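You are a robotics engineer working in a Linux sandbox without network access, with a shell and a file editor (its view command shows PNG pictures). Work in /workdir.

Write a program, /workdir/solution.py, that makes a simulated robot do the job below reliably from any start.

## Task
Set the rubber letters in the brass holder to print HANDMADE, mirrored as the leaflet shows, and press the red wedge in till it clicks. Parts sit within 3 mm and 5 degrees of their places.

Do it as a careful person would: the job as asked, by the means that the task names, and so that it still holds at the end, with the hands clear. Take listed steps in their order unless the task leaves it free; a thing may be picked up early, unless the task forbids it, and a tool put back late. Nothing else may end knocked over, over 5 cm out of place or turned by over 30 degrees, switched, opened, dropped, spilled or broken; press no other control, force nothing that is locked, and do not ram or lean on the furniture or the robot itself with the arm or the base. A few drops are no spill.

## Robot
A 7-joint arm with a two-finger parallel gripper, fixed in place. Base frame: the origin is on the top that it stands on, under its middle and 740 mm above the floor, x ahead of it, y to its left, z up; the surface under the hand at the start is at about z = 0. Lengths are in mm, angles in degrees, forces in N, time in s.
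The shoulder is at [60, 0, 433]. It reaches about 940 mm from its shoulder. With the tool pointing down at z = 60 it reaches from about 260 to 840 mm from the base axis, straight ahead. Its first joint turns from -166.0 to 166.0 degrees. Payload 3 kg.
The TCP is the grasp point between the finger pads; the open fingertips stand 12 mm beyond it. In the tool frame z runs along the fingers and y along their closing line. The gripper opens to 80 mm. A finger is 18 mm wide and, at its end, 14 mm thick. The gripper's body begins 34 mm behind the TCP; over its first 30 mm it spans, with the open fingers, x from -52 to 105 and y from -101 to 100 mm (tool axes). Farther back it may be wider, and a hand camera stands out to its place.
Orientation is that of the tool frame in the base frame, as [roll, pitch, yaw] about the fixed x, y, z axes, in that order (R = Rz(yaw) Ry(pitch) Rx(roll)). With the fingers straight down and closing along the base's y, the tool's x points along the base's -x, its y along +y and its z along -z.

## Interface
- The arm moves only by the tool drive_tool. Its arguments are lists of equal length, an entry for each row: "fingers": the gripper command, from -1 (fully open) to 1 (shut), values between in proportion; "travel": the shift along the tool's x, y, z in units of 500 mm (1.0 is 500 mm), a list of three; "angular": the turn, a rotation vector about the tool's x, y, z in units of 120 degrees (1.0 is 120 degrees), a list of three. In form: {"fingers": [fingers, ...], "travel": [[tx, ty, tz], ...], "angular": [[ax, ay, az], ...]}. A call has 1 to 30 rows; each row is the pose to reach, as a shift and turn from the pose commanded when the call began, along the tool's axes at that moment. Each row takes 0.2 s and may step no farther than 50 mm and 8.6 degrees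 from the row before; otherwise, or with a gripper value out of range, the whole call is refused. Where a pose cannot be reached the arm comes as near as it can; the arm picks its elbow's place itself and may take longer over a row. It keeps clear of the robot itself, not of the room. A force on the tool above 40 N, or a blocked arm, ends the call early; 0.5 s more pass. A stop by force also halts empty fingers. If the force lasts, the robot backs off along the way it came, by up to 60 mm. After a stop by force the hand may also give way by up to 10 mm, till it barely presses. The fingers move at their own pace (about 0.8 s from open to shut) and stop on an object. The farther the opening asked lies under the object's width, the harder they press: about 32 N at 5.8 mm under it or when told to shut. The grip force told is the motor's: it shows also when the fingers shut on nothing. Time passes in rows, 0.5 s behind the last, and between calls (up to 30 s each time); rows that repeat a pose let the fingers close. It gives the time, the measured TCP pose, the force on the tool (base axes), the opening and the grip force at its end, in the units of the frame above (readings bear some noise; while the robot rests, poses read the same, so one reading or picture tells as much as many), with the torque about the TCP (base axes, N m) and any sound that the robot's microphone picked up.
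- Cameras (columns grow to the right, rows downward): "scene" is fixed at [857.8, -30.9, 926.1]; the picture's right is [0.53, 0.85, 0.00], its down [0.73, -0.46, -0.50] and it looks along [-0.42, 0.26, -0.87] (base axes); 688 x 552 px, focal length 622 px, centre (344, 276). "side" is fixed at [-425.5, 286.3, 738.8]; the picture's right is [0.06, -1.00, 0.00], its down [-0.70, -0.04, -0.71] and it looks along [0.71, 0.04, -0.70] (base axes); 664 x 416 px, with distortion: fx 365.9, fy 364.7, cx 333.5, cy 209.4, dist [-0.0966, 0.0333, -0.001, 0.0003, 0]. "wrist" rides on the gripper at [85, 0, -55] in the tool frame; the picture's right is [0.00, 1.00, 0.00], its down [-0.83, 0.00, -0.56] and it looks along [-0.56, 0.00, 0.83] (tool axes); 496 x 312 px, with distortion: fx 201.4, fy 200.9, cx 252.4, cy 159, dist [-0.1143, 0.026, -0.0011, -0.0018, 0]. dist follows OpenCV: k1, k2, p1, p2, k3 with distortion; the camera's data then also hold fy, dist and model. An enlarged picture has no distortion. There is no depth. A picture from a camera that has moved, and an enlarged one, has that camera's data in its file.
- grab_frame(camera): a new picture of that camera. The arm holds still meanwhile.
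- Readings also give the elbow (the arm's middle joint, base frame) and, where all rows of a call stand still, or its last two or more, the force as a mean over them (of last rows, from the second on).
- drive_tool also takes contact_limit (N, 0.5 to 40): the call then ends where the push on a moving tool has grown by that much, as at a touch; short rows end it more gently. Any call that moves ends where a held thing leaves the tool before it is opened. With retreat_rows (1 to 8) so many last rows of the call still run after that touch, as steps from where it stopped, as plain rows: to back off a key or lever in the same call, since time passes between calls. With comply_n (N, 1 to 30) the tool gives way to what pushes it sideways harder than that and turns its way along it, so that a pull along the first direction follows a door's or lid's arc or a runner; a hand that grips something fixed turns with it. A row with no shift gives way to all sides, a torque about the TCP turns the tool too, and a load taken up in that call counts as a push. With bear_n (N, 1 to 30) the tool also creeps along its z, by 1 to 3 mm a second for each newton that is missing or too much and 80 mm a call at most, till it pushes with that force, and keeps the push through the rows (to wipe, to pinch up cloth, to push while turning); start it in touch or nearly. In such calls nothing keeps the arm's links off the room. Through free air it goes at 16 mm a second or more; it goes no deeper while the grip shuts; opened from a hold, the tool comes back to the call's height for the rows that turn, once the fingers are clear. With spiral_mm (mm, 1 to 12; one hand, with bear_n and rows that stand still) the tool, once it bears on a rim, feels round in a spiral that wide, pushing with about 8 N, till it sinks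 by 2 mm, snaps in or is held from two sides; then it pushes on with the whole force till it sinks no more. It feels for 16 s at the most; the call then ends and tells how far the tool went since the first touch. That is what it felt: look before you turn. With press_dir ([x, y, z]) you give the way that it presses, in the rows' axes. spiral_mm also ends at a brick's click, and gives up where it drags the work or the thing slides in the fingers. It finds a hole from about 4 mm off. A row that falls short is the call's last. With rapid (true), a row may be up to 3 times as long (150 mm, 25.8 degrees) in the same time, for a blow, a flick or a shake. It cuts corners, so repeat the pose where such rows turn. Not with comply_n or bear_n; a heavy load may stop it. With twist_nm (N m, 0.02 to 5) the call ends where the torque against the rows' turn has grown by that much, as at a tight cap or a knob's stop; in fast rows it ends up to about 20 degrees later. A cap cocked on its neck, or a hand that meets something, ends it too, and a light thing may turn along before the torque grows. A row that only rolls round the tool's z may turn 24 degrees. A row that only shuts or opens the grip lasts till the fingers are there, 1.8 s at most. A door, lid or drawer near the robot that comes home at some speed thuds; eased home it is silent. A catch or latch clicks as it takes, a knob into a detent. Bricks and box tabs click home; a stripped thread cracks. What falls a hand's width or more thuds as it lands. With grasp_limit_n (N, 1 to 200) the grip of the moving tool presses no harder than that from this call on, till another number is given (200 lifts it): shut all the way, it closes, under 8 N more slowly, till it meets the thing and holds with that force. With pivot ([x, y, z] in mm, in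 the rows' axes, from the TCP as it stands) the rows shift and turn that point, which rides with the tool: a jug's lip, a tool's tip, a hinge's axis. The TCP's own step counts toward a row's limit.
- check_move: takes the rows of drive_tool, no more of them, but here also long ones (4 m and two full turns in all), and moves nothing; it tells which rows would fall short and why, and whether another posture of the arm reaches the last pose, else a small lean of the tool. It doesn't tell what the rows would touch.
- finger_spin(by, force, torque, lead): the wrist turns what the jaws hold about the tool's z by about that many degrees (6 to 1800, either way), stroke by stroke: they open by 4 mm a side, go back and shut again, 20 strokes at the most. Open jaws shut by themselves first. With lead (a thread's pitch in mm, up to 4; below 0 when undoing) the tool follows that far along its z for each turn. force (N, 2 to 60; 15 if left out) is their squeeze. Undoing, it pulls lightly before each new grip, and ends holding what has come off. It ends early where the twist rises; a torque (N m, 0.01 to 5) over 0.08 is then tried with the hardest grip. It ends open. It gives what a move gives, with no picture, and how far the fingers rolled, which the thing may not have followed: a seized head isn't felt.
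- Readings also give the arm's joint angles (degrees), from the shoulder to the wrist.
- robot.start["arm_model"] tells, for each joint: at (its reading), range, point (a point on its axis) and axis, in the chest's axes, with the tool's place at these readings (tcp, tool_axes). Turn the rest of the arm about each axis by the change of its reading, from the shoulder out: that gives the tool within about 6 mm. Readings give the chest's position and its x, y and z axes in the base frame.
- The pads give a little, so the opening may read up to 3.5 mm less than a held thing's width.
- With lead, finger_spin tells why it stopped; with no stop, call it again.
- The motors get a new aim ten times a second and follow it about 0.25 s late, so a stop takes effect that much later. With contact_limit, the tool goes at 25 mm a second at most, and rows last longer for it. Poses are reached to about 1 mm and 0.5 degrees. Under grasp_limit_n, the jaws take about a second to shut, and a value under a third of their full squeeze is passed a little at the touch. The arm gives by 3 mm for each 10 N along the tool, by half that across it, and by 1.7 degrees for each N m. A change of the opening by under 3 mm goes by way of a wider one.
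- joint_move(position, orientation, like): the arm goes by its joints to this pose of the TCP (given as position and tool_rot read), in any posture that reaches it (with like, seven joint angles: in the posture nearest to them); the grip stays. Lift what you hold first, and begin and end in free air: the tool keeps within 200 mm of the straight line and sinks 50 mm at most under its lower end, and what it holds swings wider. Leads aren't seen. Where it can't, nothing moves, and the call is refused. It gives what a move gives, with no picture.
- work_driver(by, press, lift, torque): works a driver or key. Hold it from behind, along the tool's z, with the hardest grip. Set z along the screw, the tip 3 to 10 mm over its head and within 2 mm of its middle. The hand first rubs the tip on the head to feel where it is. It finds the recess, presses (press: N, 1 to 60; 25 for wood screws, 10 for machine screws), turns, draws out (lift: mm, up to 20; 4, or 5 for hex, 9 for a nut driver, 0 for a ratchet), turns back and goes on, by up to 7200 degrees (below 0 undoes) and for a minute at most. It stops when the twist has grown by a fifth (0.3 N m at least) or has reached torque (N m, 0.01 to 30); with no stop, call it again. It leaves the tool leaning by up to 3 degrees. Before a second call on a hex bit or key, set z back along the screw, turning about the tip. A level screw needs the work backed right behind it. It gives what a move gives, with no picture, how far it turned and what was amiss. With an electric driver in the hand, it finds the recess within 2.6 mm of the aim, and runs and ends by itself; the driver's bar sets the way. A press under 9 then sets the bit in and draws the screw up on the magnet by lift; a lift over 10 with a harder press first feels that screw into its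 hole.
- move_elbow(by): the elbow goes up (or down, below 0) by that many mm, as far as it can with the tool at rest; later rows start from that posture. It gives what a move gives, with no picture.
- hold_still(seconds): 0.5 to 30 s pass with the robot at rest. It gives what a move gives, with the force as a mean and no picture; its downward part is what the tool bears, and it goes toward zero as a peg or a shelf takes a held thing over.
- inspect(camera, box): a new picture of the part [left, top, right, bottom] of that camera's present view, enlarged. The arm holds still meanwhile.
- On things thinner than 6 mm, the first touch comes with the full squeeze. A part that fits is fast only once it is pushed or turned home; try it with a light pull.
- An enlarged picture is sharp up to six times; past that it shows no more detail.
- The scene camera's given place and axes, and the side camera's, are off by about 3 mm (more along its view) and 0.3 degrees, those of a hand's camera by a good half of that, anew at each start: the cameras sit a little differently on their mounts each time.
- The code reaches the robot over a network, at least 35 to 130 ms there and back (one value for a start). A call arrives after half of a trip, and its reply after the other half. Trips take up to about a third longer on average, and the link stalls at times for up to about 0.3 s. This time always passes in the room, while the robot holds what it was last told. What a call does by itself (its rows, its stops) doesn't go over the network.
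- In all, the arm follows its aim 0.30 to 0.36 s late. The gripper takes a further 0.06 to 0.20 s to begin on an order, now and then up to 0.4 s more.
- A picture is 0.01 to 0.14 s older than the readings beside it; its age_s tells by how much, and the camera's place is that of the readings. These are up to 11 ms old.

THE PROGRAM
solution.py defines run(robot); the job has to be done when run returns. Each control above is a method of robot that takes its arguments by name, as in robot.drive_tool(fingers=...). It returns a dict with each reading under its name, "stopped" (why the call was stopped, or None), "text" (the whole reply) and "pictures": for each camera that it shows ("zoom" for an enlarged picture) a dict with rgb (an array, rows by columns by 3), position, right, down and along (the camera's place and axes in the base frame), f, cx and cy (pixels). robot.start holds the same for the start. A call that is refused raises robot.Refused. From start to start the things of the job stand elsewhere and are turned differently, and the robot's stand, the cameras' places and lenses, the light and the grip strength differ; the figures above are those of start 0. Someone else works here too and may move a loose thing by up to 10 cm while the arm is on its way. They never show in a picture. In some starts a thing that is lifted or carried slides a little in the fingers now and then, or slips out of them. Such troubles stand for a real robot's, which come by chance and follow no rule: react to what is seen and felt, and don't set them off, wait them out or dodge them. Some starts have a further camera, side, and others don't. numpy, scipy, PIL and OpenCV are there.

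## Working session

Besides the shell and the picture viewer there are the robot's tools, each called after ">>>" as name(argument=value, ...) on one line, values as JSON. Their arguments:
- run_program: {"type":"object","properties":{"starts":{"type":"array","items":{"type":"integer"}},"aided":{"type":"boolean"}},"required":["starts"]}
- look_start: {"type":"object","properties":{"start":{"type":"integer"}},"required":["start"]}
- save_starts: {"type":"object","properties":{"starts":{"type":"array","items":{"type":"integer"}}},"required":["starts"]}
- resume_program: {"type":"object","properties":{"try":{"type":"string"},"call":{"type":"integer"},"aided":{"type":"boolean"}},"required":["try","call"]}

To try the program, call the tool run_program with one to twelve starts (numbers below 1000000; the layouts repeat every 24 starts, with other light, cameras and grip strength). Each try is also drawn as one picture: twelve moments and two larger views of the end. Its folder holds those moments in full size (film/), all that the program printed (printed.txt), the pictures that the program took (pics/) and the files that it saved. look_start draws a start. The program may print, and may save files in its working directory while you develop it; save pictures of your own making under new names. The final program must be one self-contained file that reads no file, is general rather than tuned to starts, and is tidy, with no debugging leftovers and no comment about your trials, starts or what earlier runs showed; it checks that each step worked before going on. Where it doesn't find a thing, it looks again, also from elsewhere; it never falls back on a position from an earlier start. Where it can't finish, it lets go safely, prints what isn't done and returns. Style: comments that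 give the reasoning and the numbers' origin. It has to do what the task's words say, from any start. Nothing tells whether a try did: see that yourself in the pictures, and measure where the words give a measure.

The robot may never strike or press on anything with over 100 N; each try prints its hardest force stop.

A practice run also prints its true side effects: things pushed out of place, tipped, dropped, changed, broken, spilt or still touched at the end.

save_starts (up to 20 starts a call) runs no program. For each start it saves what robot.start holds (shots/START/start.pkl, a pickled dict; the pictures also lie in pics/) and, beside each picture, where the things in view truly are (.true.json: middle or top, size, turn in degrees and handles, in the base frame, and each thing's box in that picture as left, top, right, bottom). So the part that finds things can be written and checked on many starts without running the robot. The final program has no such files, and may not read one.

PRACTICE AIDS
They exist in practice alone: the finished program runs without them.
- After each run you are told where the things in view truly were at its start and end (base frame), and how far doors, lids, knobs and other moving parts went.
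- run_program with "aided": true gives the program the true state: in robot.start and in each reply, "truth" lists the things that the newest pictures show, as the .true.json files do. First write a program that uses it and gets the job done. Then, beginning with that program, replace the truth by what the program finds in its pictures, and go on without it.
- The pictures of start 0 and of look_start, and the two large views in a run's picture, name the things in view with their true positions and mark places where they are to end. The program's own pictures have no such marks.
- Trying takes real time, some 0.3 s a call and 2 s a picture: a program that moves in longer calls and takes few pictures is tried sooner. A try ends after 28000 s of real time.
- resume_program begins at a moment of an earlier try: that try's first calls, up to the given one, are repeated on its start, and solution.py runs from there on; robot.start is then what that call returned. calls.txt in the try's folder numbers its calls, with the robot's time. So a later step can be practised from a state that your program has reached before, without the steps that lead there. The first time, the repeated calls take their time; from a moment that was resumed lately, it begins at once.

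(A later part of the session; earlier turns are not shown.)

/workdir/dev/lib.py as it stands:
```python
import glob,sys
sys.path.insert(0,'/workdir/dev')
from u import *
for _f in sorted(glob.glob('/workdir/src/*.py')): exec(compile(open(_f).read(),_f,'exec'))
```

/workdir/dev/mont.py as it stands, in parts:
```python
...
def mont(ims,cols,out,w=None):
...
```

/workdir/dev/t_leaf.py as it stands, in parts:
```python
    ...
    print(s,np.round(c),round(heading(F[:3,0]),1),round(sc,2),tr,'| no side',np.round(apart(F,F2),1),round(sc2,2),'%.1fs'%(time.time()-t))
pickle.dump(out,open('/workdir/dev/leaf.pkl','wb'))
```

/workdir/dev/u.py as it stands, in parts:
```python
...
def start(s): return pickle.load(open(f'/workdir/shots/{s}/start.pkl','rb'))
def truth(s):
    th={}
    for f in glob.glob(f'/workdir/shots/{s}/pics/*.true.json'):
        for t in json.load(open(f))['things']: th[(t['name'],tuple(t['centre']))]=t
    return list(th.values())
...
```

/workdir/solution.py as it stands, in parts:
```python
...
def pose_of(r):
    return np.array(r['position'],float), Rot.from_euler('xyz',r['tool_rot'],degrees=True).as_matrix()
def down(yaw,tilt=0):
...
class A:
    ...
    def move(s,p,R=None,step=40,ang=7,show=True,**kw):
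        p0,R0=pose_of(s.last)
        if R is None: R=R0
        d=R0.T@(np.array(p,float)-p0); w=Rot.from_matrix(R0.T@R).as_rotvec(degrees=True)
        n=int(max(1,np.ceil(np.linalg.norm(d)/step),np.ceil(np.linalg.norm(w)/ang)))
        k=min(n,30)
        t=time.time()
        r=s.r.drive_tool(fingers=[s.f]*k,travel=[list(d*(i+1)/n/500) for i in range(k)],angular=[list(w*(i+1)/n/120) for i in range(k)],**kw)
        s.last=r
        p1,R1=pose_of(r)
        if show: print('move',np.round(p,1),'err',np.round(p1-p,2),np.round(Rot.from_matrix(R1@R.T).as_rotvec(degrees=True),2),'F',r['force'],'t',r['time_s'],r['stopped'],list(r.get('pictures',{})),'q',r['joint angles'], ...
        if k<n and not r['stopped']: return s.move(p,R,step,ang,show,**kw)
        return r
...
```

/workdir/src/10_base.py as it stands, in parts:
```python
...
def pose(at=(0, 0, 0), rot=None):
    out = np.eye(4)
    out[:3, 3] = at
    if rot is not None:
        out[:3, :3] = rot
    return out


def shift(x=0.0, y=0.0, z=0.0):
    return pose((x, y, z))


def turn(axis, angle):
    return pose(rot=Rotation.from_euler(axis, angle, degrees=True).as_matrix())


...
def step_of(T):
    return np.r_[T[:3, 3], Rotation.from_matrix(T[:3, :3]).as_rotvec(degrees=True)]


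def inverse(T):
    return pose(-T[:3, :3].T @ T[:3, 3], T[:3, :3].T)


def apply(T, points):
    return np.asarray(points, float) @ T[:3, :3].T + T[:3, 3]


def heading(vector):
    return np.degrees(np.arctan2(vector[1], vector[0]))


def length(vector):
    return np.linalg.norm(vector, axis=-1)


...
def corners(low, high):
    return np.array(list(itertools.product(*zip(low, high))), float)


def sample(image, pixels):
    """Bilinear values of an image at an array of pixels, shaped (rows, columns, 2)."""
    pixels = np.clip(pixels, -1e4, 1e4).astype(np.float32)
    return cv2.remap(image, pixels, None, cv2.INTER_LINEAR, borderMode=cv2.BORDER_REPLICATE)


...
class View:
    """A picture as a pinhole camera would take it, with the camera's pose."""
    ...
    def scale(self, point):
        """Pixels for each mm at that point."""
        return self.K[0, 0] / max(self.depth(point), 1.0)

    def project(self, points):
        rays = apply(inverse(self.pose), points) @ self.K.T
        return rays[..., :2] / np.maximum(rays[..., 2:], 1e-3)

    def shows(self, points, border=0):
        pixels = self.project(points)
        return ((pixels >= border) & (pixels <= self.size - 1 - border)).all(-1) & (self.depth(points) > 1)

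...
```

View /workdir/pics/z.png

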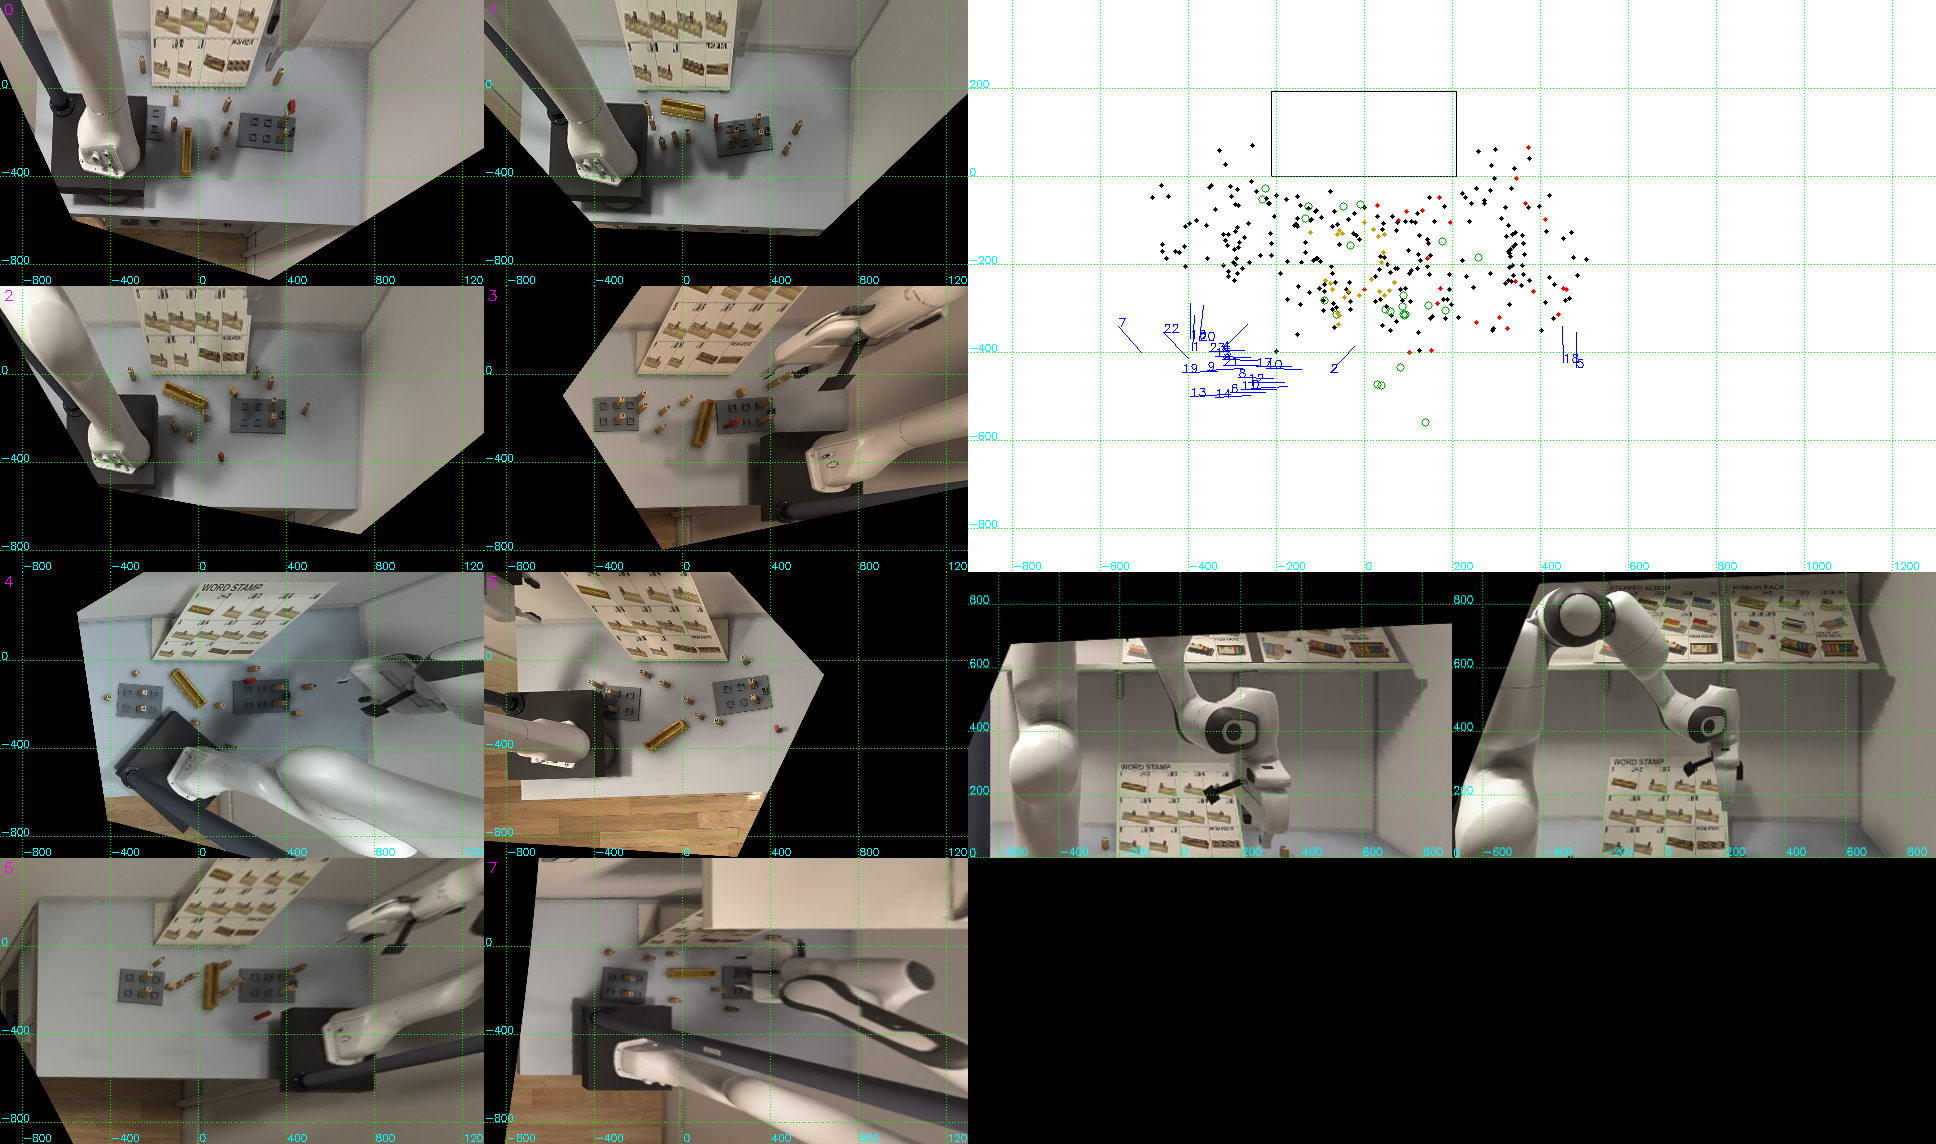

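```bash
cd /workdir; cat > src/50_arm.py <<'E'

# ---------------------------------------------------------------------------------------------
# The arm, the hand and what they must keep clear of
# ---------------------------------------------------------------------------------------------

def box(frame, low, high):
    """An obstacle: the pose of its middle and its half sizes."""
    low, high = np.array(low, float), np.array(high, float)
    return frame @ pose((low + high) / 2), (high - low) / 2


def gap_to(obstacle, points):
    """Distance of points from an obstacle, below 0 inside it."""
    middle, half = obstacle
    over = np.abs((points - middle[:3, 3]) @ middle[:3, :3]) - half
    return length(np.maximum(over, 0)) + np.minimum(over.max(-1), 0)


def skin(low, high, pitch):
    """Points all over the faces of a box."""
    axes = [np.linspace(a, b, max(2, int(np.ceil((b - a) / pitch)) + 1)) for a, b in zip(low, high)]
    points = np.array(list(itertools.product(*axes)))
    return points[(np.isclose(points, low) | np.isclose(points, high)).any(1)]


# The robot's own stand, measured in rectified pictures: the raised plate, its foot, the post on it
# and the arm's first links.
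PLATE = box(np.eye(4), (-200, -130, 74), (150, 210, 101))
STAND = [PLATE, box(np.eye(4), (-90, -95, 0), (120, 95, 75)),
         box(np.eye(4), (-210, 120, 100), (-120, 210, 1100)),
         box(np.eye(4), (-95, -95, 100), (135, 95, 480))]

# The hand in the tool frame. Its body is 34 mm behind the TCP and widens towards the wrist; the
# camera is a 26 mm cube on a stalk, and a black box sits opposite. The sizes are the robot's data,
# refined by pictures and by touching the bench with the hand tilted.
CAMERA = shift(85, 0, -55) @ turn("y", -34.3) @ turn("z", 90)
HAND = np.vstack([skin((-22, -102, -60), (22, 102, -34), 15), skin((-33, -105, -150), (33, 105, -70), 35),
                  skin((-52, -21, -90), (-22, 21, -43), 15),
                  apply(CAMERA, skin((-13, -13, -26), (13, 13, 0), 13)),
                  np.linspace((35, 0, -100), (90, 0, -66), 5)])
FINGERTIP = 12


def finger_points(opening):
    one = np.vstack([skin((-9, 0, -8), (9, 14, FINGERTIP), 7), skin((-11, 3, -34), (11, 27, -16), 12)])
    one = one + (0, opening / 2, 0)
    return np.vstack([one, one * (1, -1, 1)])


def tool_down(yaw, tilt=0.0):
    """The tool's turn with its camera towards yaw; a tilt above 0 lifts the camera."""
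    return turn("z", yaw) @ turn("x", 180) @ turn("y", tilt)


class Kinematics:
    """The arm's model from robot.start, for many postures at once."""

    def __init__(self, start):
        model, chest = start["arm_model"], np.array(start["chest position"], float)
        self.zero = np.array(model["at"], float)
        self.points = np.array(model["point"], float) + chest
        self.axes = np.array(model["axis"], float)
        self.axes /= length(self.axes)[:, None]
        self.tool = pose(np.array(model["tcp"]) + chest, np.array(model["tool_axes"], float).T)
        # 7 degrees of each range are kept for corrections; the elbow stays well short of stretched.
        self.low, self.high = (np.array(model["range"], float) + (7, -7)).T
        self.low[3] = 38

    def forward(self, joints):
        """Tool poses, and each joint's point and axis."""
        joints = np.atleast_2d(joints)
        chain = np.tile(np.eye(4), (len(joints), 1, 1))
        link, points, axes = chain.copy(), [], []
        for point, axis, angle in zip(self.points, self.axes, (joints - self.zero).T):
            points.append(chain[:, :3, :3] @ point + chain[:, :3, 3])
            axes.append(chain[:, :3, :3] @ axis)
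            link[:, :3, :3] = Rotation.from_rotvec(np.outer(angle, axis), degrees=True).as_matrix()
            link[:, :3, 3] = point - link[:, :3, :3] @ point
            chain = chain @ link
        return chain @ self.tool, np.stack(points, 1), np.stack(axes, 1)

    def solve(self, goals, seed=None):
        """Postures for tool poses, with the elbow up if it can be, and whether each was reached."""
        goals = np.reshape(goals, (-1, 4, 4))
        if seed is None:
            joints = np.tile([0.0, 30, 0, 110, 0, 40, 0], (len(goals), 1))
            joints[:, 0] = heading((goals[:, :3, 3] - self.points[0]).T)
            joints[:, 6] = (joints[:, 0] - heading(goals[:, :3, 1].T) + 90 + 225) % 360 - 225
        else:
            joints = np.array(np.broadcast_to(seed, (len(goals), 7)), float)
        rounds = 40 if seed is None else 14
        for count in range(rounds):
            joints = np.clip(joints, self.low, self.high)
            tools, points, axes = self.forward(joints)
            # A lever of 300 mm makes shifts and turns (in radians) comparable.
            turns = goals[:, :3, :3] @ tools[:, :3, :3].transpose(0, 2, 1)
            error = np.hstack([(goals - tools)[:, :3, 3] / 300, Rotation.from_matrix(turns).as_rotvec()])
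            slope = np.concatenate([np.cross(axes, tools[:, None, :3, 3] - points) / 300, axes], 2)
            solver = slope @ np.linalg.inv(slope.transpose(0, 2, 1) @ slope + 1e-3 * np.eye(6))
            pull = -np.radians(joints) * (0, 0, 0.5, 0, 0.1, 0, 0) * (count < rounds - 10)
            step = pull + np.einsum("nij,nj->ni", solver, error - np.einsum("nij,ni->nj", slope, pull))
            joints = joints + np.degrees(step / np.maximum(1, np.abs(step).max(1, keepdims=True) / 0.3))
        joints = np.clip(joints, self.low, self.high)
        return joints, (length(error) < 0.003) & (np.abs(joints[:, 2]) < 45)

    def balls(self, joints):
        """Balls that cover the wrist and the forearm: their middles and radii."""
        tools, points, axes = self.forward(joints)
        elbow, wrist, across = points[:, 3], points[:, 5], axes[:, 5]
        middles = [tools[:, :3, 3] - back * tools[:, :3, 2] for back in (150, 200, 245)]
        middles += [wrist + side * across for side in (-55, 0, 55)]
        middles += [wrist + share * (elbow - wrist) for share in (0.33, 0.66, 1.0)]
        return np.stack(middles, 1), np.array([52, 52, 52, 65, 65, 65, 100, 85, 100])


class Room:
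    """The stand, the leaflet, and the walls and the shelf, which the leaflet's frame gives."""

    def __init__(self, kinematics, leaflet):
        self.kinematics, self.leaflet = kinematics, leaflet
        self.sheet = box(leaflet @ turn("x", SHEET_SLOPE), (-SHEET_WIDTH / 2 - 3, -5, -STAND_DEPTH),
                         (SHEET_WIDTH / 2 + 3, SHEET_HEIGHT + 3, 3))
        # The bench ends at walls 200 mm behind the leaflet's edge and 750 mm to its right, and a shelf
        # on brackets is 590 mm above it. The leaflet stands up to 4 degrees askew, hence the margins.
        self.walls = [self.sheet, box(leaflet, (-2000, 170, 0), (2000, 600, 2000)),
                      box(leaflet, (710, -2000, 0), (1200, 600, 2000)),
                      box(leaflet, (-2000, -50, 570), (2000, 600, 900)),
                      box(leaflet, (-2000, 30, 490), (2000, 600, 600))]

    def on_bench(self, points, border=0):
        local = apply(inverse(self.leaflet), points)
        return ((np.abs(local[..., 0]) < 700 - border) & (local[..., 1] > -560 + border)
                & (local[..., 1] < 160 - border))

    def in_sight(self, eyes, point):
        """Whether neither the stand nor the leaflet is between these eyes and a point."""
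        line = point + np.linspace(0.02, 1, 50)[:, None, None] * (np.atleast_2d(eyes) - point)
        return np.min([gap_to(obstacle, line).min(0) for obstacle in STAND + [self.sheet]], 0) > 4

    def hand_gap(self, tools, points, obstacles):
        """For each tool pose, the least distance of points that ride with it from the obstacles."""
        spots = points @ tools[:, :3, :3].transpose(0, 2, 1) + tools[:, None, :3, 3]
        gaps, reach = np.full(len(tools), 100.0), length(points).max()
        for obstacle in obstacles:
            near = gap_to(obstacle, tools[:, :3, 3]) - reach < gaps
            if near.any():
                gaps[near] = np.minimum(gaps[near], gap_to(obstacle, spots[near]).min(1))
        return gaps

    def arm_gap(self, joints):
        middles, radii = self.kinematics.balls(joints)
        gaps = [gap_to(obstacle, middles) for obstacle in self.walls + STAND[:3]] + [middles[..., 2]]
        column = gap_to(STAND[3], middles[:, :6]) - radii[:6]
        return np.minimum((np.min(gaps, 0) - radii).min(1), column.min(1))

    def free_gap(self, joints, load):
        """The room that postures leave on all sides, with all loose things counted 55 mm high."""
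        tools = self.kinematics.forward(joints)[0]
        floor = box(np.eye(4), (-3000, -3000, -500), (3000, 3000, 55))
        points = np.vstack([HAND, load])
        return np.minimum(self.hand_gap(tools, points, self.walls + STAND + [floor]), self.arm_gap(joints))


class Stuck(Exception):
    """A step cannot be done."""


class Arm:
    """The robot's controls, in terms of poses."""

    def __init__(self, robot):
        self.robot, self.kinematics = robot, Kinematics(robot.start)
        self.room = None
        self.reply, self.opening_asked = robot.start, 80.0
        self.load = np.zeros((0, 3))
        self.mount = np.eye(4)
        self.lens = View(robot.start["pictures"]["wrist"])

    @property
    def tool(self):
        angles = Rotation.from_euler("xyz", self.reply["tool_rot"], degrees=True)
        return pose(self.reply["position"], angles.as_matrix())

    @property
    def joints(self):
        return np.array(self.reply["joint angles"], float)

    def drive(self, steps, **options):
        """One call of drive_tool; each row is a shift and a rotation vector in the tool's axes."""
        steps = np.atleast_2d(steps).astype(float)
        self.reply = self.robot.drive_tool(fingers=[float(1 - self.opening_asked / 40)] * len(steps),
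                                           travel=(steps[:, :3] / 500).tolist(),
                                           angular=(steps[:, 3:] / 120).tolist(), **options)
        return not self.reply["stopped"]

    def move(self, goal, row=25.0, **options):
        """A straight move in rows of that length; false if it was stopped on the way."""
        while True:
            step = step_of(inverse(self.tool) @ goal)
            rows = int(max(1, np.ceil(length(step[:3]) / row), np.ceil(length(step[3:]) / 6)))
            if not self.drive(np.outer(np.arange(1, min(rows, 30) + 1) / rows, step), **options):
                return False
            if rows <= 30:
                return True

    def settle(self, goal, within=0.35):
        """Trims the pose. The joints have about 0.5 mm of play, so full corrections would overshoot."""
        for _ in range(5):
            step = step_of(inverse(self.tool) @ goal)
            if length(step[:2]) < within and abs(step[2]) < 2 * within and length(step[3:]) < 0.5:
                break
            self.drive(step * (0.6 if length(step[:3]) < 2 else 1.0))

    def grip(self, opening):
        self.opening_asked = float(np.clip(opening, 0, 80))
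        self.drive(np.zeros(6))
        self.drive(np.zeros((2, 6)))
        return self.reply["opening"]

    def body(self):
        return np.vstack([finger_points(self.reply["opening"]), self.load])

    def route(self, end):
        """Postures that lead to a posture through free air, or None."""
        begin, body = self.joints, self.body()
        # An end of the way may itself be tight, as next to the plate; the rest need be no freer.
        margin = min(20, self.room.free_gap(np.array([begin, end]), body).min() - 3)

        def free(a, b):
            line = np.linspace(a, b, int(np.abs(b - a).max() / 3) + 3)
            tools = self.kinematics.forward(line)[0]
            if len(self.load) and (gap_to(PLATE, tools[:, :3, 3] * (1, 1, 0) + (0, 0, 90)) < 0).any():
                return False  # what slips out over the plate would be out of reach
            return self.room.free_gap(line, body).min() > margin

        if free(begin, end):
            return [end]
        # Detours: over each end, higher and at a middling distance from the shoulder.
        shoulder = self.kinematics.points[0] * (1, 1, 0)

        def over(joints):
            tool = self.kinematics.forward(joints)[0][0]
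            out = (tool[:3, 3] - shoulder) * (1, 1, 0)
            goals = [pose(shoulder + out / length(out) * radius + (0, 0, z)) @ tool_down(heading(out) + 180)
                     for z in (160, 240, 320) for radius in (np.clip(length(out), 330, 620), 400, 320)]
            upright, reached = self.kinematics.solve(goals)
            upright = upright[reached]
            turned = upright.copy()
            turned[:, 6] = joints[6]
            lifted, reached = self.kinematics.solve([shift(z=z) @ tool for z in (50, 110, 200)], joints)
            return [joints] + [q for q in [*lifted[reached], *turned, *upright] if free(joints, q)]

        pairs = itertools.product(over(begin), over(end))
        for a, b in sorted(pairs, key=lambda p: length(p[0] - begin) + length(p[1] - p[0]) + length(end - p[1])):
            if free(a, b):
                return [q for q in (a, b) if q is not begin and q is not end] + [end]
        return None

    def travel(self, end):
        """Goes to a posture through free air; false if there is no way or the move was stopped."""
        way = self.route(end)
        for target in way or []:
            begin = self.joints
            # Short legs keep the arm on the line in joint space that was checked.
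            legs = int(np.ceil(max(np.abs(target - begin)[:6].max() / 40, abs(target - begin)[6] / 120, 1)))
            for joints in np.linspace(begin, target, legs + 1)[1:]:
                tool = self.kinematics.forward(joints)[0][0]
                angles = Rotation.from_matrix(tool[:3, :3]).as_euler("xyz", degrees=True)
                try:
                    self.reply = self.robot.joint_move(position=tool[:3, 3].tolist(),
                                                       orientation=angles.tolist(), like=joints.tolist())
                except self.robot.Refused:
                    return False
                if self.reply["stopped"]:
                    return False
        return way is not None

    def look_from(self, point, distance, elevations, azimuths=range(0, 360, 20)):
        """Takes the hand camera to the nearest free place that has the point in plain view."""
        goals, costs = [], []
        for azimuth, (rank, elevation), aside, farther in itertools.product(
                azimuths, enumerate(elevations), (0, -20), (1, 1.3)):
            eye = apply(turn("z", azimuth) @ turn("y", -elevation), (distance * farther, 0, 0)) + point
            # With the tool straight down the camera looks down at 56 degrees.
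            goals.append(pose(eye) @ tool_down(azimuth, elevation - 56 + aside) @ pose(-CAMERA[:3, 3]))
            costs.append(60 * rank + 200 * (farther - 1))
        goals = np.array(goals)
        joints, good = self.kinematics.solve(goals)
        good &= self.room.free_gap(joints, self.body()) > 12
        good &= self.room.in_sight((goals @ CAMERA)[:, :3, 3], np.asarray(point, float))
        costs = np.array(costs) + length((joints - self.joints) * (1, 1, 1, 1, 1, 1, 0.5))
        return any(self.travel(joints[i]) for i in np.argsort(costs)[np.sort(good[np.argsort(costs)].nonzero()[0])][:4])

    def camera(self):
        """The hand camera as it stands now, for aiming."""
        self.lens.pose = self.tool @ CAMERA @ self.mount
        return self.lens

    def frame(self):
        return View(self.robot.grab_frame(camera="wrist")["pictures"]["wrist"], self.mount)

    def zoom(self, points, border):
        """An enlarged picture of these points, with that many mm round them; None if out of view."""
        lens, points = self.camera(), np.atleast_2d(points)
        if not lens.shows(points.mean(0), 4):
            return None
        rays = apply(inverse(lens.pose), points)
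        pixels = cv2.projectPoints(rays, np.zeros(3), np.zeros(3), lens.K, lens.dist)[0][:, 0]
        half = (pixels.max(0) - pixels.min(0)) / 2 + border * lens.scale(points.mean(0))
        half = lens.size * np.clip((half / lens.size).max(), 1 / 12, 0.49)  # sharp up to six times
        middle = np.clip((pixels.max(0) + pixels.min(0)) / 2, half, lens.size - half)
        edges = [int(round(value)) for value in (*(middle - half), *(middle + half))]
        return View(self.robot.inspect(camera="wrist", box=edges)["pictures"]["zoom"], self.mount)

E
cat > dev/build.sh <<'E'
#!/bin/bash
# usage: build.sh [extra files]; concatenates src and the extras into solution.py
cd /workdir; cat src/*.py "$@" > solution.py; python3 -m py_compile solution.py
E
chmod +x dev/build.sh
python3 - <<'E'
import sys; sys.path.insert(0,'/workdir/dev')
from lib import *
st=start(0); w=View(st['pictures']['wrist'])
class R: start=st
a=Arm(R); print(np.round(inverse(a.tool)@w.pose,3)); print(np.round(CAMERA,3), len(HAND), len(finger_points(30)))
L=pickle.load(open('/workdir/dev/leaf.pkl','rb'))
T={}
for s in range(24):
    st=start(s); T[tuple(np.round(st['position'][:2],-1))]=0
    R.start=st; a=Arm(R); a.room=Room(a.kinematics,L[s]); print(s,np.round(a.room.free_gap(a.joints,a.body())),end='; ')
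D={s:(start(s)['position'],L[s].round(4).tolist(),[(t['name'],t['centre'],t['yaw'],t['tilt']) for t in truth(s) if 'rubber' in t['name'] or 'wedge' in t['name'] or 'holder' in t['name']]) for s in range(24)}
open('/workdir/dev/table.py','w').write('TABLE='+repr(D)+'''
def lookup(robot):
    s=min(TABLE,key=lambda s:length(np.array(TABLE[s][0])-robot.start['position']))
    return s,np.array(TABLE[s][1]),TABLE[s][2]
''')
E
cat > dev/x1.py <<'E'
import pickle,time
def run(robot):
    s,L,things=lookup(robot); a=Arm(robot); a.room=Room(a.kinematics,L); S=[]
    def keep(tag,v,name=None):
        if v is None: print('none',tag); return
        S.append(dict(tag=tag,name=name,rgb=v.rgb.astype(np.uint8),K=v.K,told=v.told,tool=a.tool))
    done=set()
    for x,y in [(-350,-120),(-120,-280),(0,-100),(130,-280),(370,-150)]:
        P=apply(L,(x,y,0)); t=time.time()
        ok=a.look_from(P,340,(80,65,50)); print('station',x,y,ok,a.joints,'%.1f'%(time.time()-t))
        keep('survey',a.frame())
        for i,th in enumerate(things):
            if i not in done and length(np.array(th[1])-P)<230 and 'holder' not in th[0] and a.room.in_sight(a.camera().eye,np.array(th[1]))[0]:
                done.add(i); keep('far',a.zoom(th[1],40),i)
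    rng=np.random.default_rng(s)
    for i,th in enumerate(things):
        if 'holder' in th[0]:
            H=pose(np.array(th[1])*(1,1,0))@turn('z',th[2])
            for k in range(3):
                if a.look_from(th[1],260,(75,60),[th[2]+120*k+d for d in (-20,0,20)]):
                    keep('holder',a.zoom(apply(H,corners((-100,-22,0),(100,22,25))),8),i)
                    keep('mark',a.zoom(apply(H,(80,0,20)),32),i); keep('end',a.zoom(apply(H,(-80,0,20)),32),i)
        elif th[3] or 'wedge' in th[0] or rng.random()<0.4:
            for k in range(3 if th[3] or 'wedge' in th[0] else 1):
                az=rng.uniform(0,360) if k==0 else az+120
                if a.look_from(th[1],185,(55,70),[az+d for d in (-30,0,30)]): keep('near',a.zoom(th[1],32),i)
    pickle.dump(dict(s=s,L=L,things=things,shots=S),open('data.pkl','wb'))
E
dev/build.sh dev/table.py dev/x1.py
```

```text
[[  0.     -0.826  -0.563  85.7  ]
 [  1.      0.      0.      0.5  ]
 [  0.     -0.563   0.826 -54.6  ]
 [  0.      0.      0.      1.   ]]
[[  0.     -0.826  -0.564  85.   ]
 [  1.      0.      0.      0.   ]
 [  0.     -0.564   0.826 -55.   ]
 [  0.      0.      0.      1.   ]] 313 140
0 [4.]; 1 [5.]; 2 [99.]; 3 [100.]; 4 [100.]; 5 [100.]; 6 [12.]; 7 [100.]; 8 [-33.]; 9 [100.]; 10 [100.]; 11 [100.]; 12 [21.]; 13 [100.]; 14 [100.]; 15 [100.]; 16 [100.]; 17 [53.]; 18 [100.]; 19 [81.]; 20 [100.]; 21 [100.]; 22 [100.]; 23 [-34.]; 
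```

>>> run_program(starts=[18,11,3,12], aided=true)

```text
start 18: the program ran to its end; ended at 82 s after 65 calls; force stops 0; side effects: none; picture: runs/007_start18/film.png
truly, at the start (base frame, mm): brass letter holder middle [248.0, 379.0, 13.0], turned -15.0 degrees; rubber letter e middle [229.0, 572.0, 18.0], turned -55.0 degrees; rubber letter d middle [414.0, 71.0, 18.0], turned -37.0 degrees; rubber letter a middle [384.0, 206.0, 10.0], turned -71.0 degrees; rubber letter m middle [439.0, 23.0, 18.0], turned 77.0 degrees; rubber letter d middle [347.0, 458.0, 18.0], turned -58.0 degrees; rubber letter n middle [306.0, 555.0, 18.0], turned -47.0 degrees; rubber letter a middle [366.0, 660.0, 24.0], turned -115.0 degrees; rubber letter h middle [315.0, 658.0, 24.0], turned 102.0 degrees; red wedge middle [232.0, 275.0, 28.0], turned -180.0 degrees; rubber letter s middle [270.0, 757.0, 24.0], turned -90.0 degrees; rubber letter t middle [340.0, 757.0, 24.0], turned -90.0 degrees; first letter board middle [305.0, 757.0, 6.0], turned -90.0 degrees; word stamp leaflet middle [569.0, 452.0, 133.0], turned -92.0 degrees
truly, at the end (base frame, mm): brass letter holder middle [248.0, 379.0, 13.0], turned -15.0 degrees; rubber letter e middle [229.0, 572.0, 18.0], turned -55.0 degrees; rubber letter d middle [414.0, 71.0, 18.0], turned -37.0 degrees; rubber letter a middle [384.0, 206.0, 10.0], turned -71.0 degrees; rubber letter m middle [439.0, 23.0, 18.0], turned 77.0 degrees; rubber letter d middle [347.0, 458.0, 18.0], turned -58.0 degrees; rubber letter n middle [306.0, 555.0, 18.0], turned -47.0 degrees; rubber letter a middle [366.0, 660.0, 24.0], turned -115.0 degrees; rubber letter h middle [315.0, 658.0, 24.0], turned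 102.0 degrees; red wedge middle [232.0, 275.0, 28.0], turned -180.0 degrees; second letter board middle [286.0, 182.0, 9.0], turned -87.0 degrees; rubber letter o middle [254.0, 121.0, 24.0], turned -87.0 degrees; rubber letter r middle [324.0, 124.0, 24.0], turned -87.0 degrees; word stamp leaflet middle [569.0, 452.0, 133.0], turned -92.0 degrees
station -350 -120 True [  69.5   65.3    0.3   48.4  -16.4   46.3 -141.1] 8.2
station -120 -280 True [ 80.1  26.7  -0.2 108.3 -24.1  59.9 -44.9] 4.2
station 0 -100 True [ 58.8  21.5  -0.4 117.  -25.1  56.  -44.8] 1.9
station 130 -280 True [ 63.4  -3.3   6.2 150.9 -14.5  54.1 -19.8] 2.2
station 370 -150 True [ 21.  -14.7   1.1 163.9 -18.3  51.6 -23.9] 3.3

start 11: the program ran to its end; ended at 101 s after 78 calls; force stops 0; side effects: none; picture: runs/007_start11/film.png
truly, at the start (base frame, mm): brass letter holder middle [292.0, 210.0, 13.0], turned 114.0 degrees; rubber letter e middle [50.0, 418.0, 18.0], turned -75.0 degrees; rubber letter d middle [667.0, 197.0, 10.0], turned 99.0 degrees; rubber letter a middle [535.0, 197.0, 10.0], turned 55.0 degrees; rubber letter m middle [407.0, 278.0, 18.0], turned -77.0 degrees; rubber letter d middle [135.0, 440.0, 18.0], turned 13.0 degrees; rubber letter n middle [821.0, 265.0, 18.0], turned 76.0 degrees; rubber letter a middle [438.0, 318.0, 18.0], turned -71.0 degrees; rubber letter h middle [6.0, 542.0, 18.0], turned 53.0 degrees; red wedge middle [791.0, 236.0, 7.0], turned 102.0 degrees
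truly, at the end (base frame, mm): brass letter holder middle [292.0, 210.0, 13.0], turned 114.0 degrees; rubber letter e middle [50.0, 418.0, 18.0], turned -75.0 degrees; rubber letter d middle [667.0, 197.0, 10.0], turned 99.0 degrees; rubber letter a middle [535.0, 197.0, 10.0], turned 55.0 degrees; rubber letter m middle [407.0, 278.0, 18.0], turned -77.0 degrees; rubber letter d middle [135.0, 440.0, 18.0], turned 13.0 degrees; rubber letter n middle [821.0, 265.0, 18.0], turned 76.0 degrees; rubber letter a middle [438.0, 318.0, 18.0], turned -71.0 degrees; rubber letter h middle [6.0, 542.0, 18.0], turned 53.0 degrees; red wedge middle [791.0, 236.0, 7.0], turned 102.0 degrees; rubber letter o middle [682.0, 261.0, 24.0], turned 1.0 degrees; rubber letter r middle [681.0, 331.0, 24.0], turned 1.0 degrees; second letter board middle [622.0, 296.0, 9.0], turned 1.0 degrees
station -350 -120 True [ 79.8  -1.1  17.  148.4  17.6  53.6  23.6] 5.3
station -120 -280 True [ 51.6 -16.7  -1.2 165.3   4.6  55.3   7.1] 2.5
station 0 -100 True [ 48.6   5.3   3.2 137.4   4.2  40.   48.5] 1.9
station 130 -280 True [ 33.4   3.2  -8.9 140.2   5.6  39.6  40.2] 2.0
station 370 -150 True [ 21.4  38.8   4.9  93.4  28.   37.1 103.9] 3.5

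start 3: the program ran to its end; ended at 61 s after 56 calls; force stops 0; side effects: none; picture: runs/007_start3/film.png
truly, at the start (base frame, mm): brass letter holder middle [317.0, 115.0, 13.0], turned 90.0 degrees; rubber letter e middle [16.0, 227.0, 24.0], turned 92.0 degrees; rubber letter d middle [441.0, 114.0, 18.0], turned -132.0 degrees; rubber letter a middle [706.0, 461.0, 18.0], turned -90.0 degrees; rubber letter m middle [495.0, 224.0, 18.0], turned -26.0 degrees; rubber letter d middle [260.0, 346.0, 18.0], turned -100.0 degrees; rubber letter n middle [257.0, 232.0, 18.0], turned 36.0 degrees; rubber letter a middle [485.0, 329.0, 18.0], turned -152.0 degrees; rubber letter h middle [108.0, 487.0, 18.0], turned -150.0 degrees; red wedge middle [781.0, 347.0, 7.0], turned -168.0 degrees; second letter board middle [675.0, 234.0, 9.0], turned -3.0 degrees; rubber letter o middle [733.0, 196.0, 24.0], turned -3.0 degrees; rubber letter r middle [737.0, 266.0, 24.0], turned -3.0 degrees; rubber letter s middle [112.0, 222.0, 24.0], turned -3.0 degrees; word stamp leaflet middle [358.0, 519.0, 133.0], turned 2.0 degrees
truly, at the end (base frame, mm): brass letter holder middle [317.0, 115.0, 13.0], turned 90.0 degrees; rubber letter e middle [16.0, 227.0, 24.0], turned 92.0 degrees; rubber letter d middle [441.0, 114.0, 18.0], turned -132.0 degrees; rubber letter a middle [706.0, 461.0, 18.0], turned -90.0 degrees; rubber letter m middle [495.0, 224.0, 18.0], turned -26.0 degrees; rubber letter d middle [260.0, 346.0, 18.0], turned -100.0 degrees; rubber letter n middle [257.0, 232.0, 18.0], turned 36.0 degrees; rubber letter a middle [485.0, 329.0, 18.0], turned -152.0 degrees; rubber letter h middle [108.0, 487.0, 18.0], turned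 -150.0 degrees; red wedge middle [781.0, 347.0, 7.0], turned -168.0 degrees; rubber letter r middle [737.0, 266.0, 24.0], turned -3.0 degrees; rubber letter o middle [733.0, 196.0, 24.0], turned -3.0 degrees; second letter board middle [675.0, 234.0, 9.0], turned -3.0 degrees; word stamp leaflet middle [358.0, 519.0, 133.0], turned 2.0 degrees
station -350 -120 True [ 90.4 -11.9   2.1 160.9  16.3  52.7  19.7] 4.4
station -120 -280 True [ 37.5 -39.2  -0.6 164.5  -1.5  78.4  -2.5] 6.8
station 0 -100 True [ 42.4   3.3   2.9 139.8   2.3  40.7  23.5] 3.4
station 130 -280 True [ 18.9   6.4  -0.8 135.5   2.2  42.   16.3] 2.7
station 370 -150 True [ 17.7  41.4   3.7  88.5  28.4  41.2 100.4] 4.2

start 12: the program ran to its end; ended at 73 s after 63 calls; force stops 0; side effects: none; picture: runs/007_start12/film.png
truly, at the start (base frame, mm): brass letter holder middle [343.0, 347.0, 13.0], turned -180.0 degrees; rubber letter e middle [-29.0, 442.0, 18.0], turned 135.0 degrees; rubber letter d middle [451.0, 275.0, 18.0], turned 176.0 degrees; rubber letter a middle [582.0, 524.0, 18.0], turned 153.0 degrees; rubber letter m middle [698.0, 507.0, 18.0], turned -159.0 degrees; rubber letter d middle [147.0, 416.0, 18.0], turned -114.0 degrees; rubber letter n middle [512.0, 187.0, 18.0], turned 157.0 degrees; rubber letter a middle [247.0, 434.0, 18.0], turned -115.0 degrees; rubber letter h middle [258.0, 226.0, 18.0], turned -171.0 degrees; red wedge middle [689.0, 406.0, 6.0], turned 108.0 degrees; rubber letter t middle [51.0, 328.0, 24.0], turned -6.0 degrees; word stamp leaflet middle [324.0, 564.0, 133.0], turned 0.0 degrees; rubber letter s middle [45.0, 259.0, 24.0], turned -6.0 degrees; first letter board middle [48.0, 294.0, 6.0], turned -6.0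 degrees
truly, at the end (base frame, mm): brass letter holder middle [343.0, 347.0, 13.0], turned -180.0 degrees; rubber letter e middle [-29.0, 442.0, 18.0], turned 135.0 degrees; rubber letter d middle [451.0, 275.0, 18.0], turned 176.0 degrees; rubber letter m middle [698.0, 507.0, 18.0], turned -159.0 degrees; rubber letter d middle [147.0, 416.0, 18.0], turned -114.0 degrees; rubber letter n middle [512.0, 187.0, 18.0], turned 157.0 degrees; rubber letter a middle [247.0, 434.0, 18.0], turned -115.0 degrees; rubber letter h middle [258.0, 226.0, 18.0], turned -171.0 degrees; red wedge middle [689.0, 406.0, 6.0], turned 108.0 degrees; rubber letter r middle [677.0, 340.0, 24.0], turned 0.0 degrees; rubber letter o middle [677.0, 270.0, 24.0], turned 0.0 degrees; second letter board middle [617.0, 305.0, 9.0], turned 0.0 degrees; word stamp leaflet middle [324.0, 564.0, 133.0], turned 0.0 degrees
station -350 -120 True [100.1 -14.8  -0.2 161.9   6.7  33.7  74.3] 4.1
station -120 -280 True [ 50.  -41.6   0.7 166.    4.8  78.9   8.4] 5.4
station 0 -100 True [ 50.5  11.    0.2 131.7  14.1  59.1  21.3] 5.2
station 130 -280 True [ 22.8   9.1  -0.2 134.1  10.7  59.5  15.1] 2.1
station 370 -150 True [19.2 38.2  4.4 92.5 28.3 47.7 83.6] 3.9
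```

```bash
cd /workdir; mkdir -p data; for s in 18 11 3 12; do cp runs/007_start$s/data.pkl data/d$s.pkl; done; cd dev; python3 - <<'E'
from lib import *
ims=[]
for s in (18,11,3,12):
    D=pickle.load(open(f'../data/d{s}.pkl','rb'))
    sv=[x['rgb'] for x in D['shots'] if x['tag']=='survey']
    far=[x['rgb'] for x in D['shots'] if x['tag']=='far']
    near=[x['rgb'] for x in D['shots'] if x['tag']=='near' and (D['things'][x['name']][3] or 'wedge' in D['things'][x['name']][0])]
    h=lambda L: np.vstack([np.hstack([cv2.resize(i,(248,156),interpolation=cv2.INTER_AREA) for i in L[k:k+2]]) for k in (0,2)])
    ims+=[sv[0],sv[4],h(far[-4:]),h((near*2)[-4:])]
mont(ims,4,'../pics/z.png')
E
```

```text
(no output)
```

View /workdir/pics/z.png

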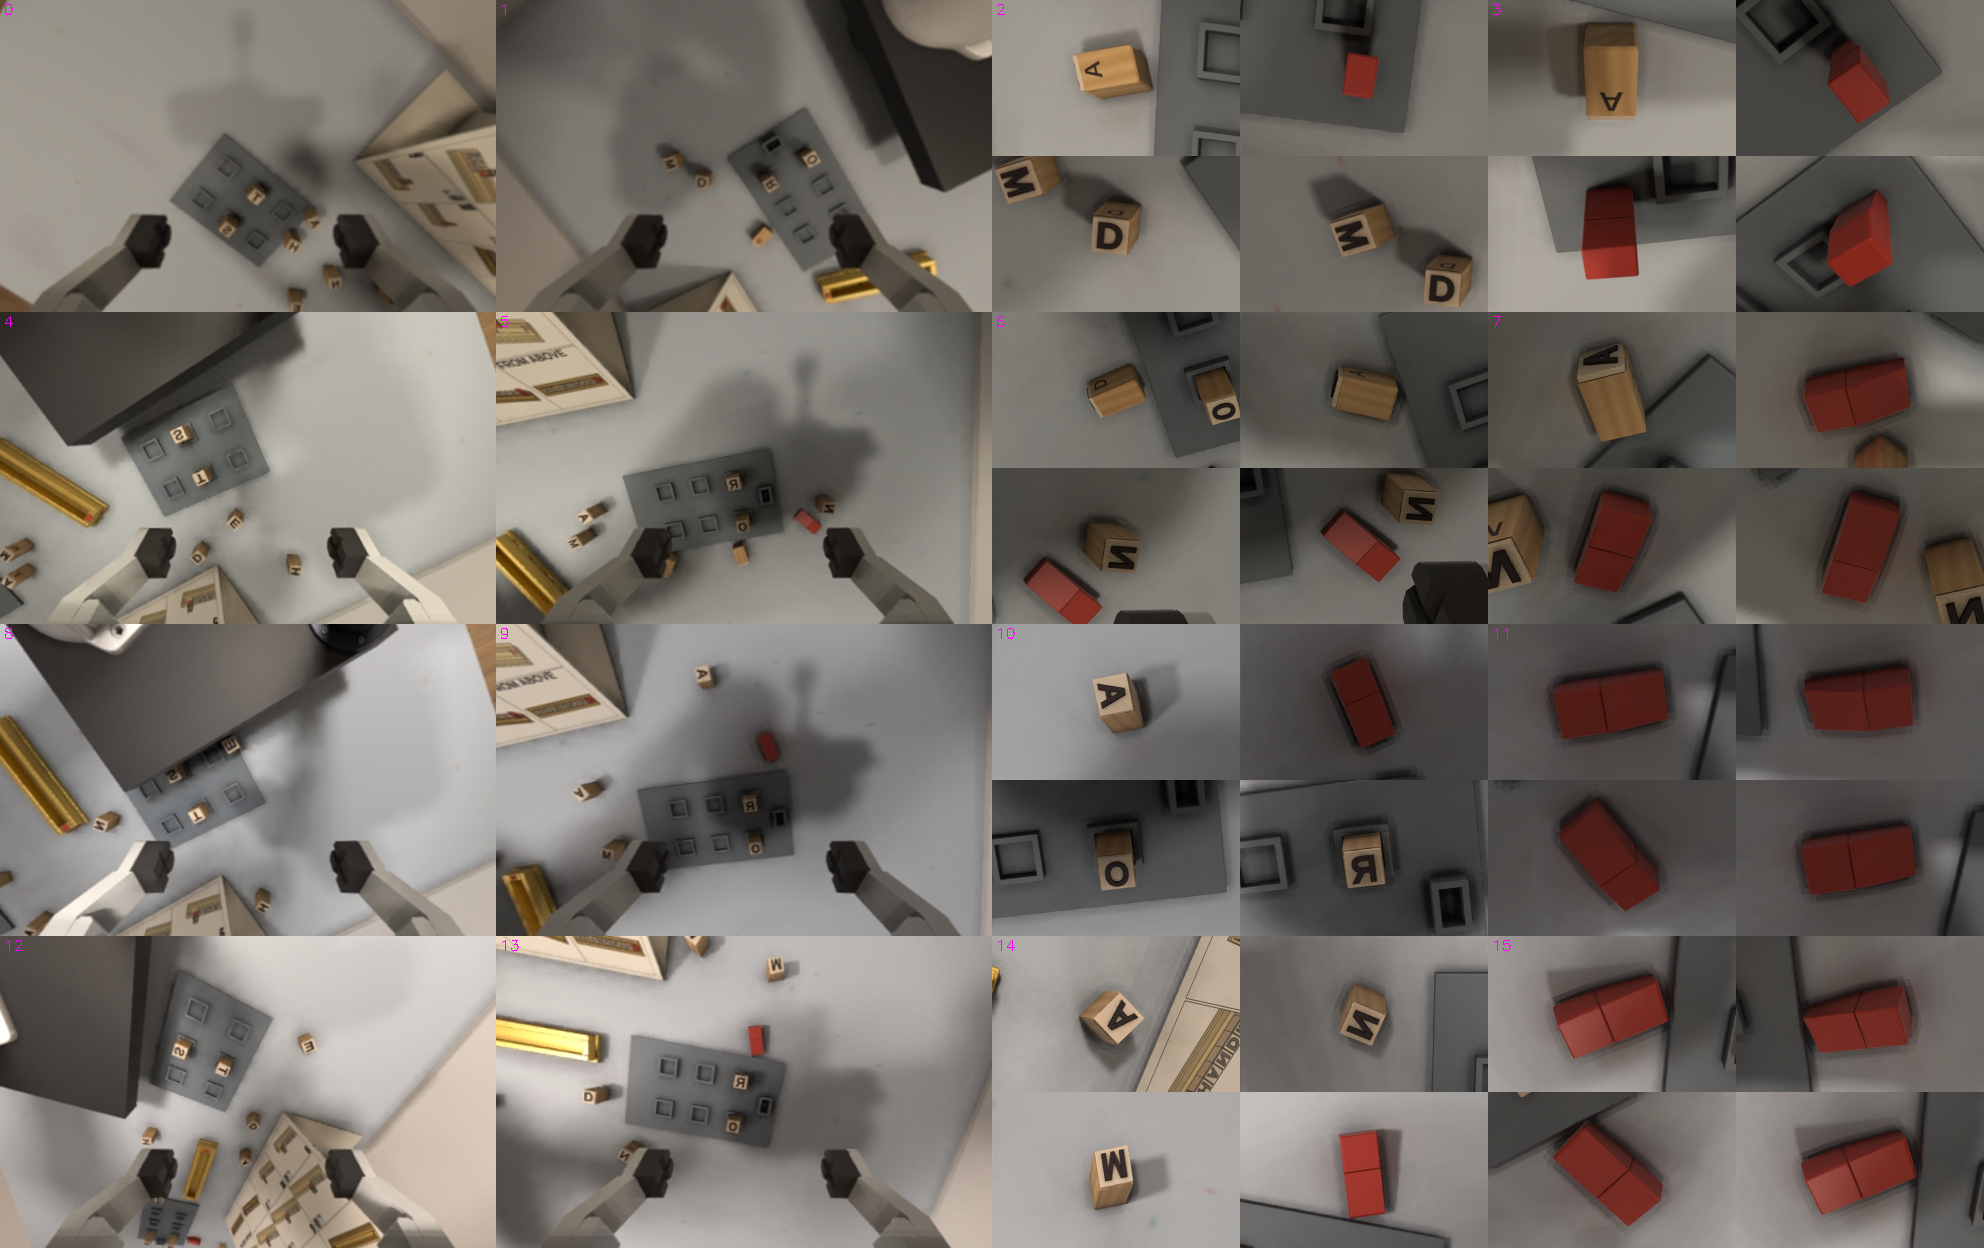

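```bash
cd /workdir/dev; cat >> lib.py <<'E'
def mkview(x,mount=None):
    v=View.__new__(View); v.told=x['told']; v.pose=x['told'] if mount is None else x['told']@mount
    v.K=x['K']; v.dist=np.zeros(5); v.rgb=x['rgb'].astype(np.float32); v.size=np.array(x['rgb'].shape[1::-1]); return v
def data(s): return pickle.load(open(f'/workdir/data/d{s}.pkl','rb'))
def tpose(th): return pose(th[1])@turn('z',th[2])
E
python3 - <<'E'
from lib import *
np.set_printoptions(precision=2,suppress=True,linewidth=200)
for s in (18,11,3,12):
    D=data(s); bg=[];wood=[];pad=[];red=[];br=[]
    for x in D['shots']:
        v=mkview(x); c=np.log(v.rgb+8); f=np.dstack([c[...,0]-c[...,2],c[...,0]-c[...,1],v.rgb.mean(2)])
        if x['tag'] in('far','near','holder'):
            bg.append(np.median(f.reshape(-1,3),0))
            th=D['things'][x['name']]; T=tpose(th)
            if 'rubber' in th[0] and not th[3] and x['tag']=='near':
                pad.append(np.percentile(sample(f,v.project(apply(T,[[(8.5*a,8.5*b,17) for a in(-1,0,1) for b in (-1,0,1)]]))).reshape(-1,3),50,0))
                e=apply(inverse(T),v.eye); k=np.argmax(abs(e[:2])); p=np.array([0,0,-8.]); p[k]=10*np.sign(e[k])
                wood.append(sample(f,v.project(apply(T,[[p]])))[0,0])
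            if 'wedge' in th[0]: red.append(sample(f,v.project(apply(T,[[(0,0,0)]])))[0,0])
            if 'holder' in th[0]: br.append(sample(f,v.project(apply(T,[[(0,15,12)]])))[0,0])
    for n,a in (('bg',bg),('wood',wood),('pad',pad),('red',red),('brass',br)): print(s,n,np.min(a,0),np.median(a,0),np.max(a,0))
D=data(18); N=[x for x in D['shots'] if x['tag']=='near' and D['things'][x['name']][3]]
D=data(11); N+=[x for x in D['shots'] if x['tag']=='near' and D['things'][x['name']][3]][:3]
mont([cv2.resize(np.clip(x['rgb'][:,90:-90]*1.3,0,255).astype(np.uint8),None,fx=1.7,fy=1.7,interpolation=cv2.INTER_CUBIC) for x in N],3,'../pics/z.png')
E
```

```text
18 bg [ 0.06  0.02 67.33] [  0.1    0.04 105.33] [  0.12   0.05 152.67]
18 wood [ 0.5   0.21 42.9 ] [ 0.68  0.27 45.28] [ 0.7   0.28 85.33]
18 pad [  0.1    0.05 103.2 ] [  0.16   0.07 112.86] [  0.25   0.12 137.04]
18 red [ 1.08  0.91 39.03] [ 1.14  0.95 59.11] [ 1.18  0.98 67.69]
18 brass [  0.28   0.11 103.67] [  0.92   0.22 117.74] [  0.93   0.26 172.87]
11 bg [ 0.07  0.01 63.67] [  0.08   0.02 102.33] [  0.15   0.06 147.67]
11 wood [ 0.61  0.21 51.42] [ 0.61  0.23 58.32] [ 0.62  0.24 67.88]
11 pad [ 0.33  0.13 84.92] [  0.36   0.14 108.86] [  0.38   0.15 131.01]
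11 red [ 0.78  0.64 43.33] [ 1.07  0.85 48.37] [ 1.21  0.95 72.19]
11 brass [ 0.97  0.23 97.05] [  0.98   0.24 110.84] [  1.     0.27 135.72]
3 bg [ 0.  0. 52.] [ 0.03  0.02 77.67] [  0.06   0.04 148.33]
3 wood [ 0.53  0.23 61.71] [ 0.57  0.23 70.61] [ 0.58  0.24 79.39]
3 pad [ 0.17  0.08 69.41] [  0.3    0.13 110.55] [  0.34   0.15 144.19]
3 red [ 1.03  0.86 36.51] [ 1.04  0.87 45.83] [ 1.07  0.88 48.4 ]
3 brass [ 1.01  0.27 61.92] [ 1.02  0.27 67.07] [ 1.02  0.28 72.21]
12 bg [ 0.01  0.01 82.33] [  0.06   0.03 151.67] [  0.09   0.05 203.67]
12 wood [ 0.56  0.24 63.3 ] [ 0.59  0.25 70.35] [ 0.6   0.26 83.72]
12 pad [ 0.27  0.12 91.41] [  0.3    0.14 159.85] [  0.4    0.18 204.67]
12 red [ 0.92  0.76 63.53] [ 1.07  0.89 70.95] [ 1.15  0.97 86.34]
12 brass [  0.41   0.   125.  ] [  0.92   0.24 156.15] [  0.94   0.26 225.39]
```

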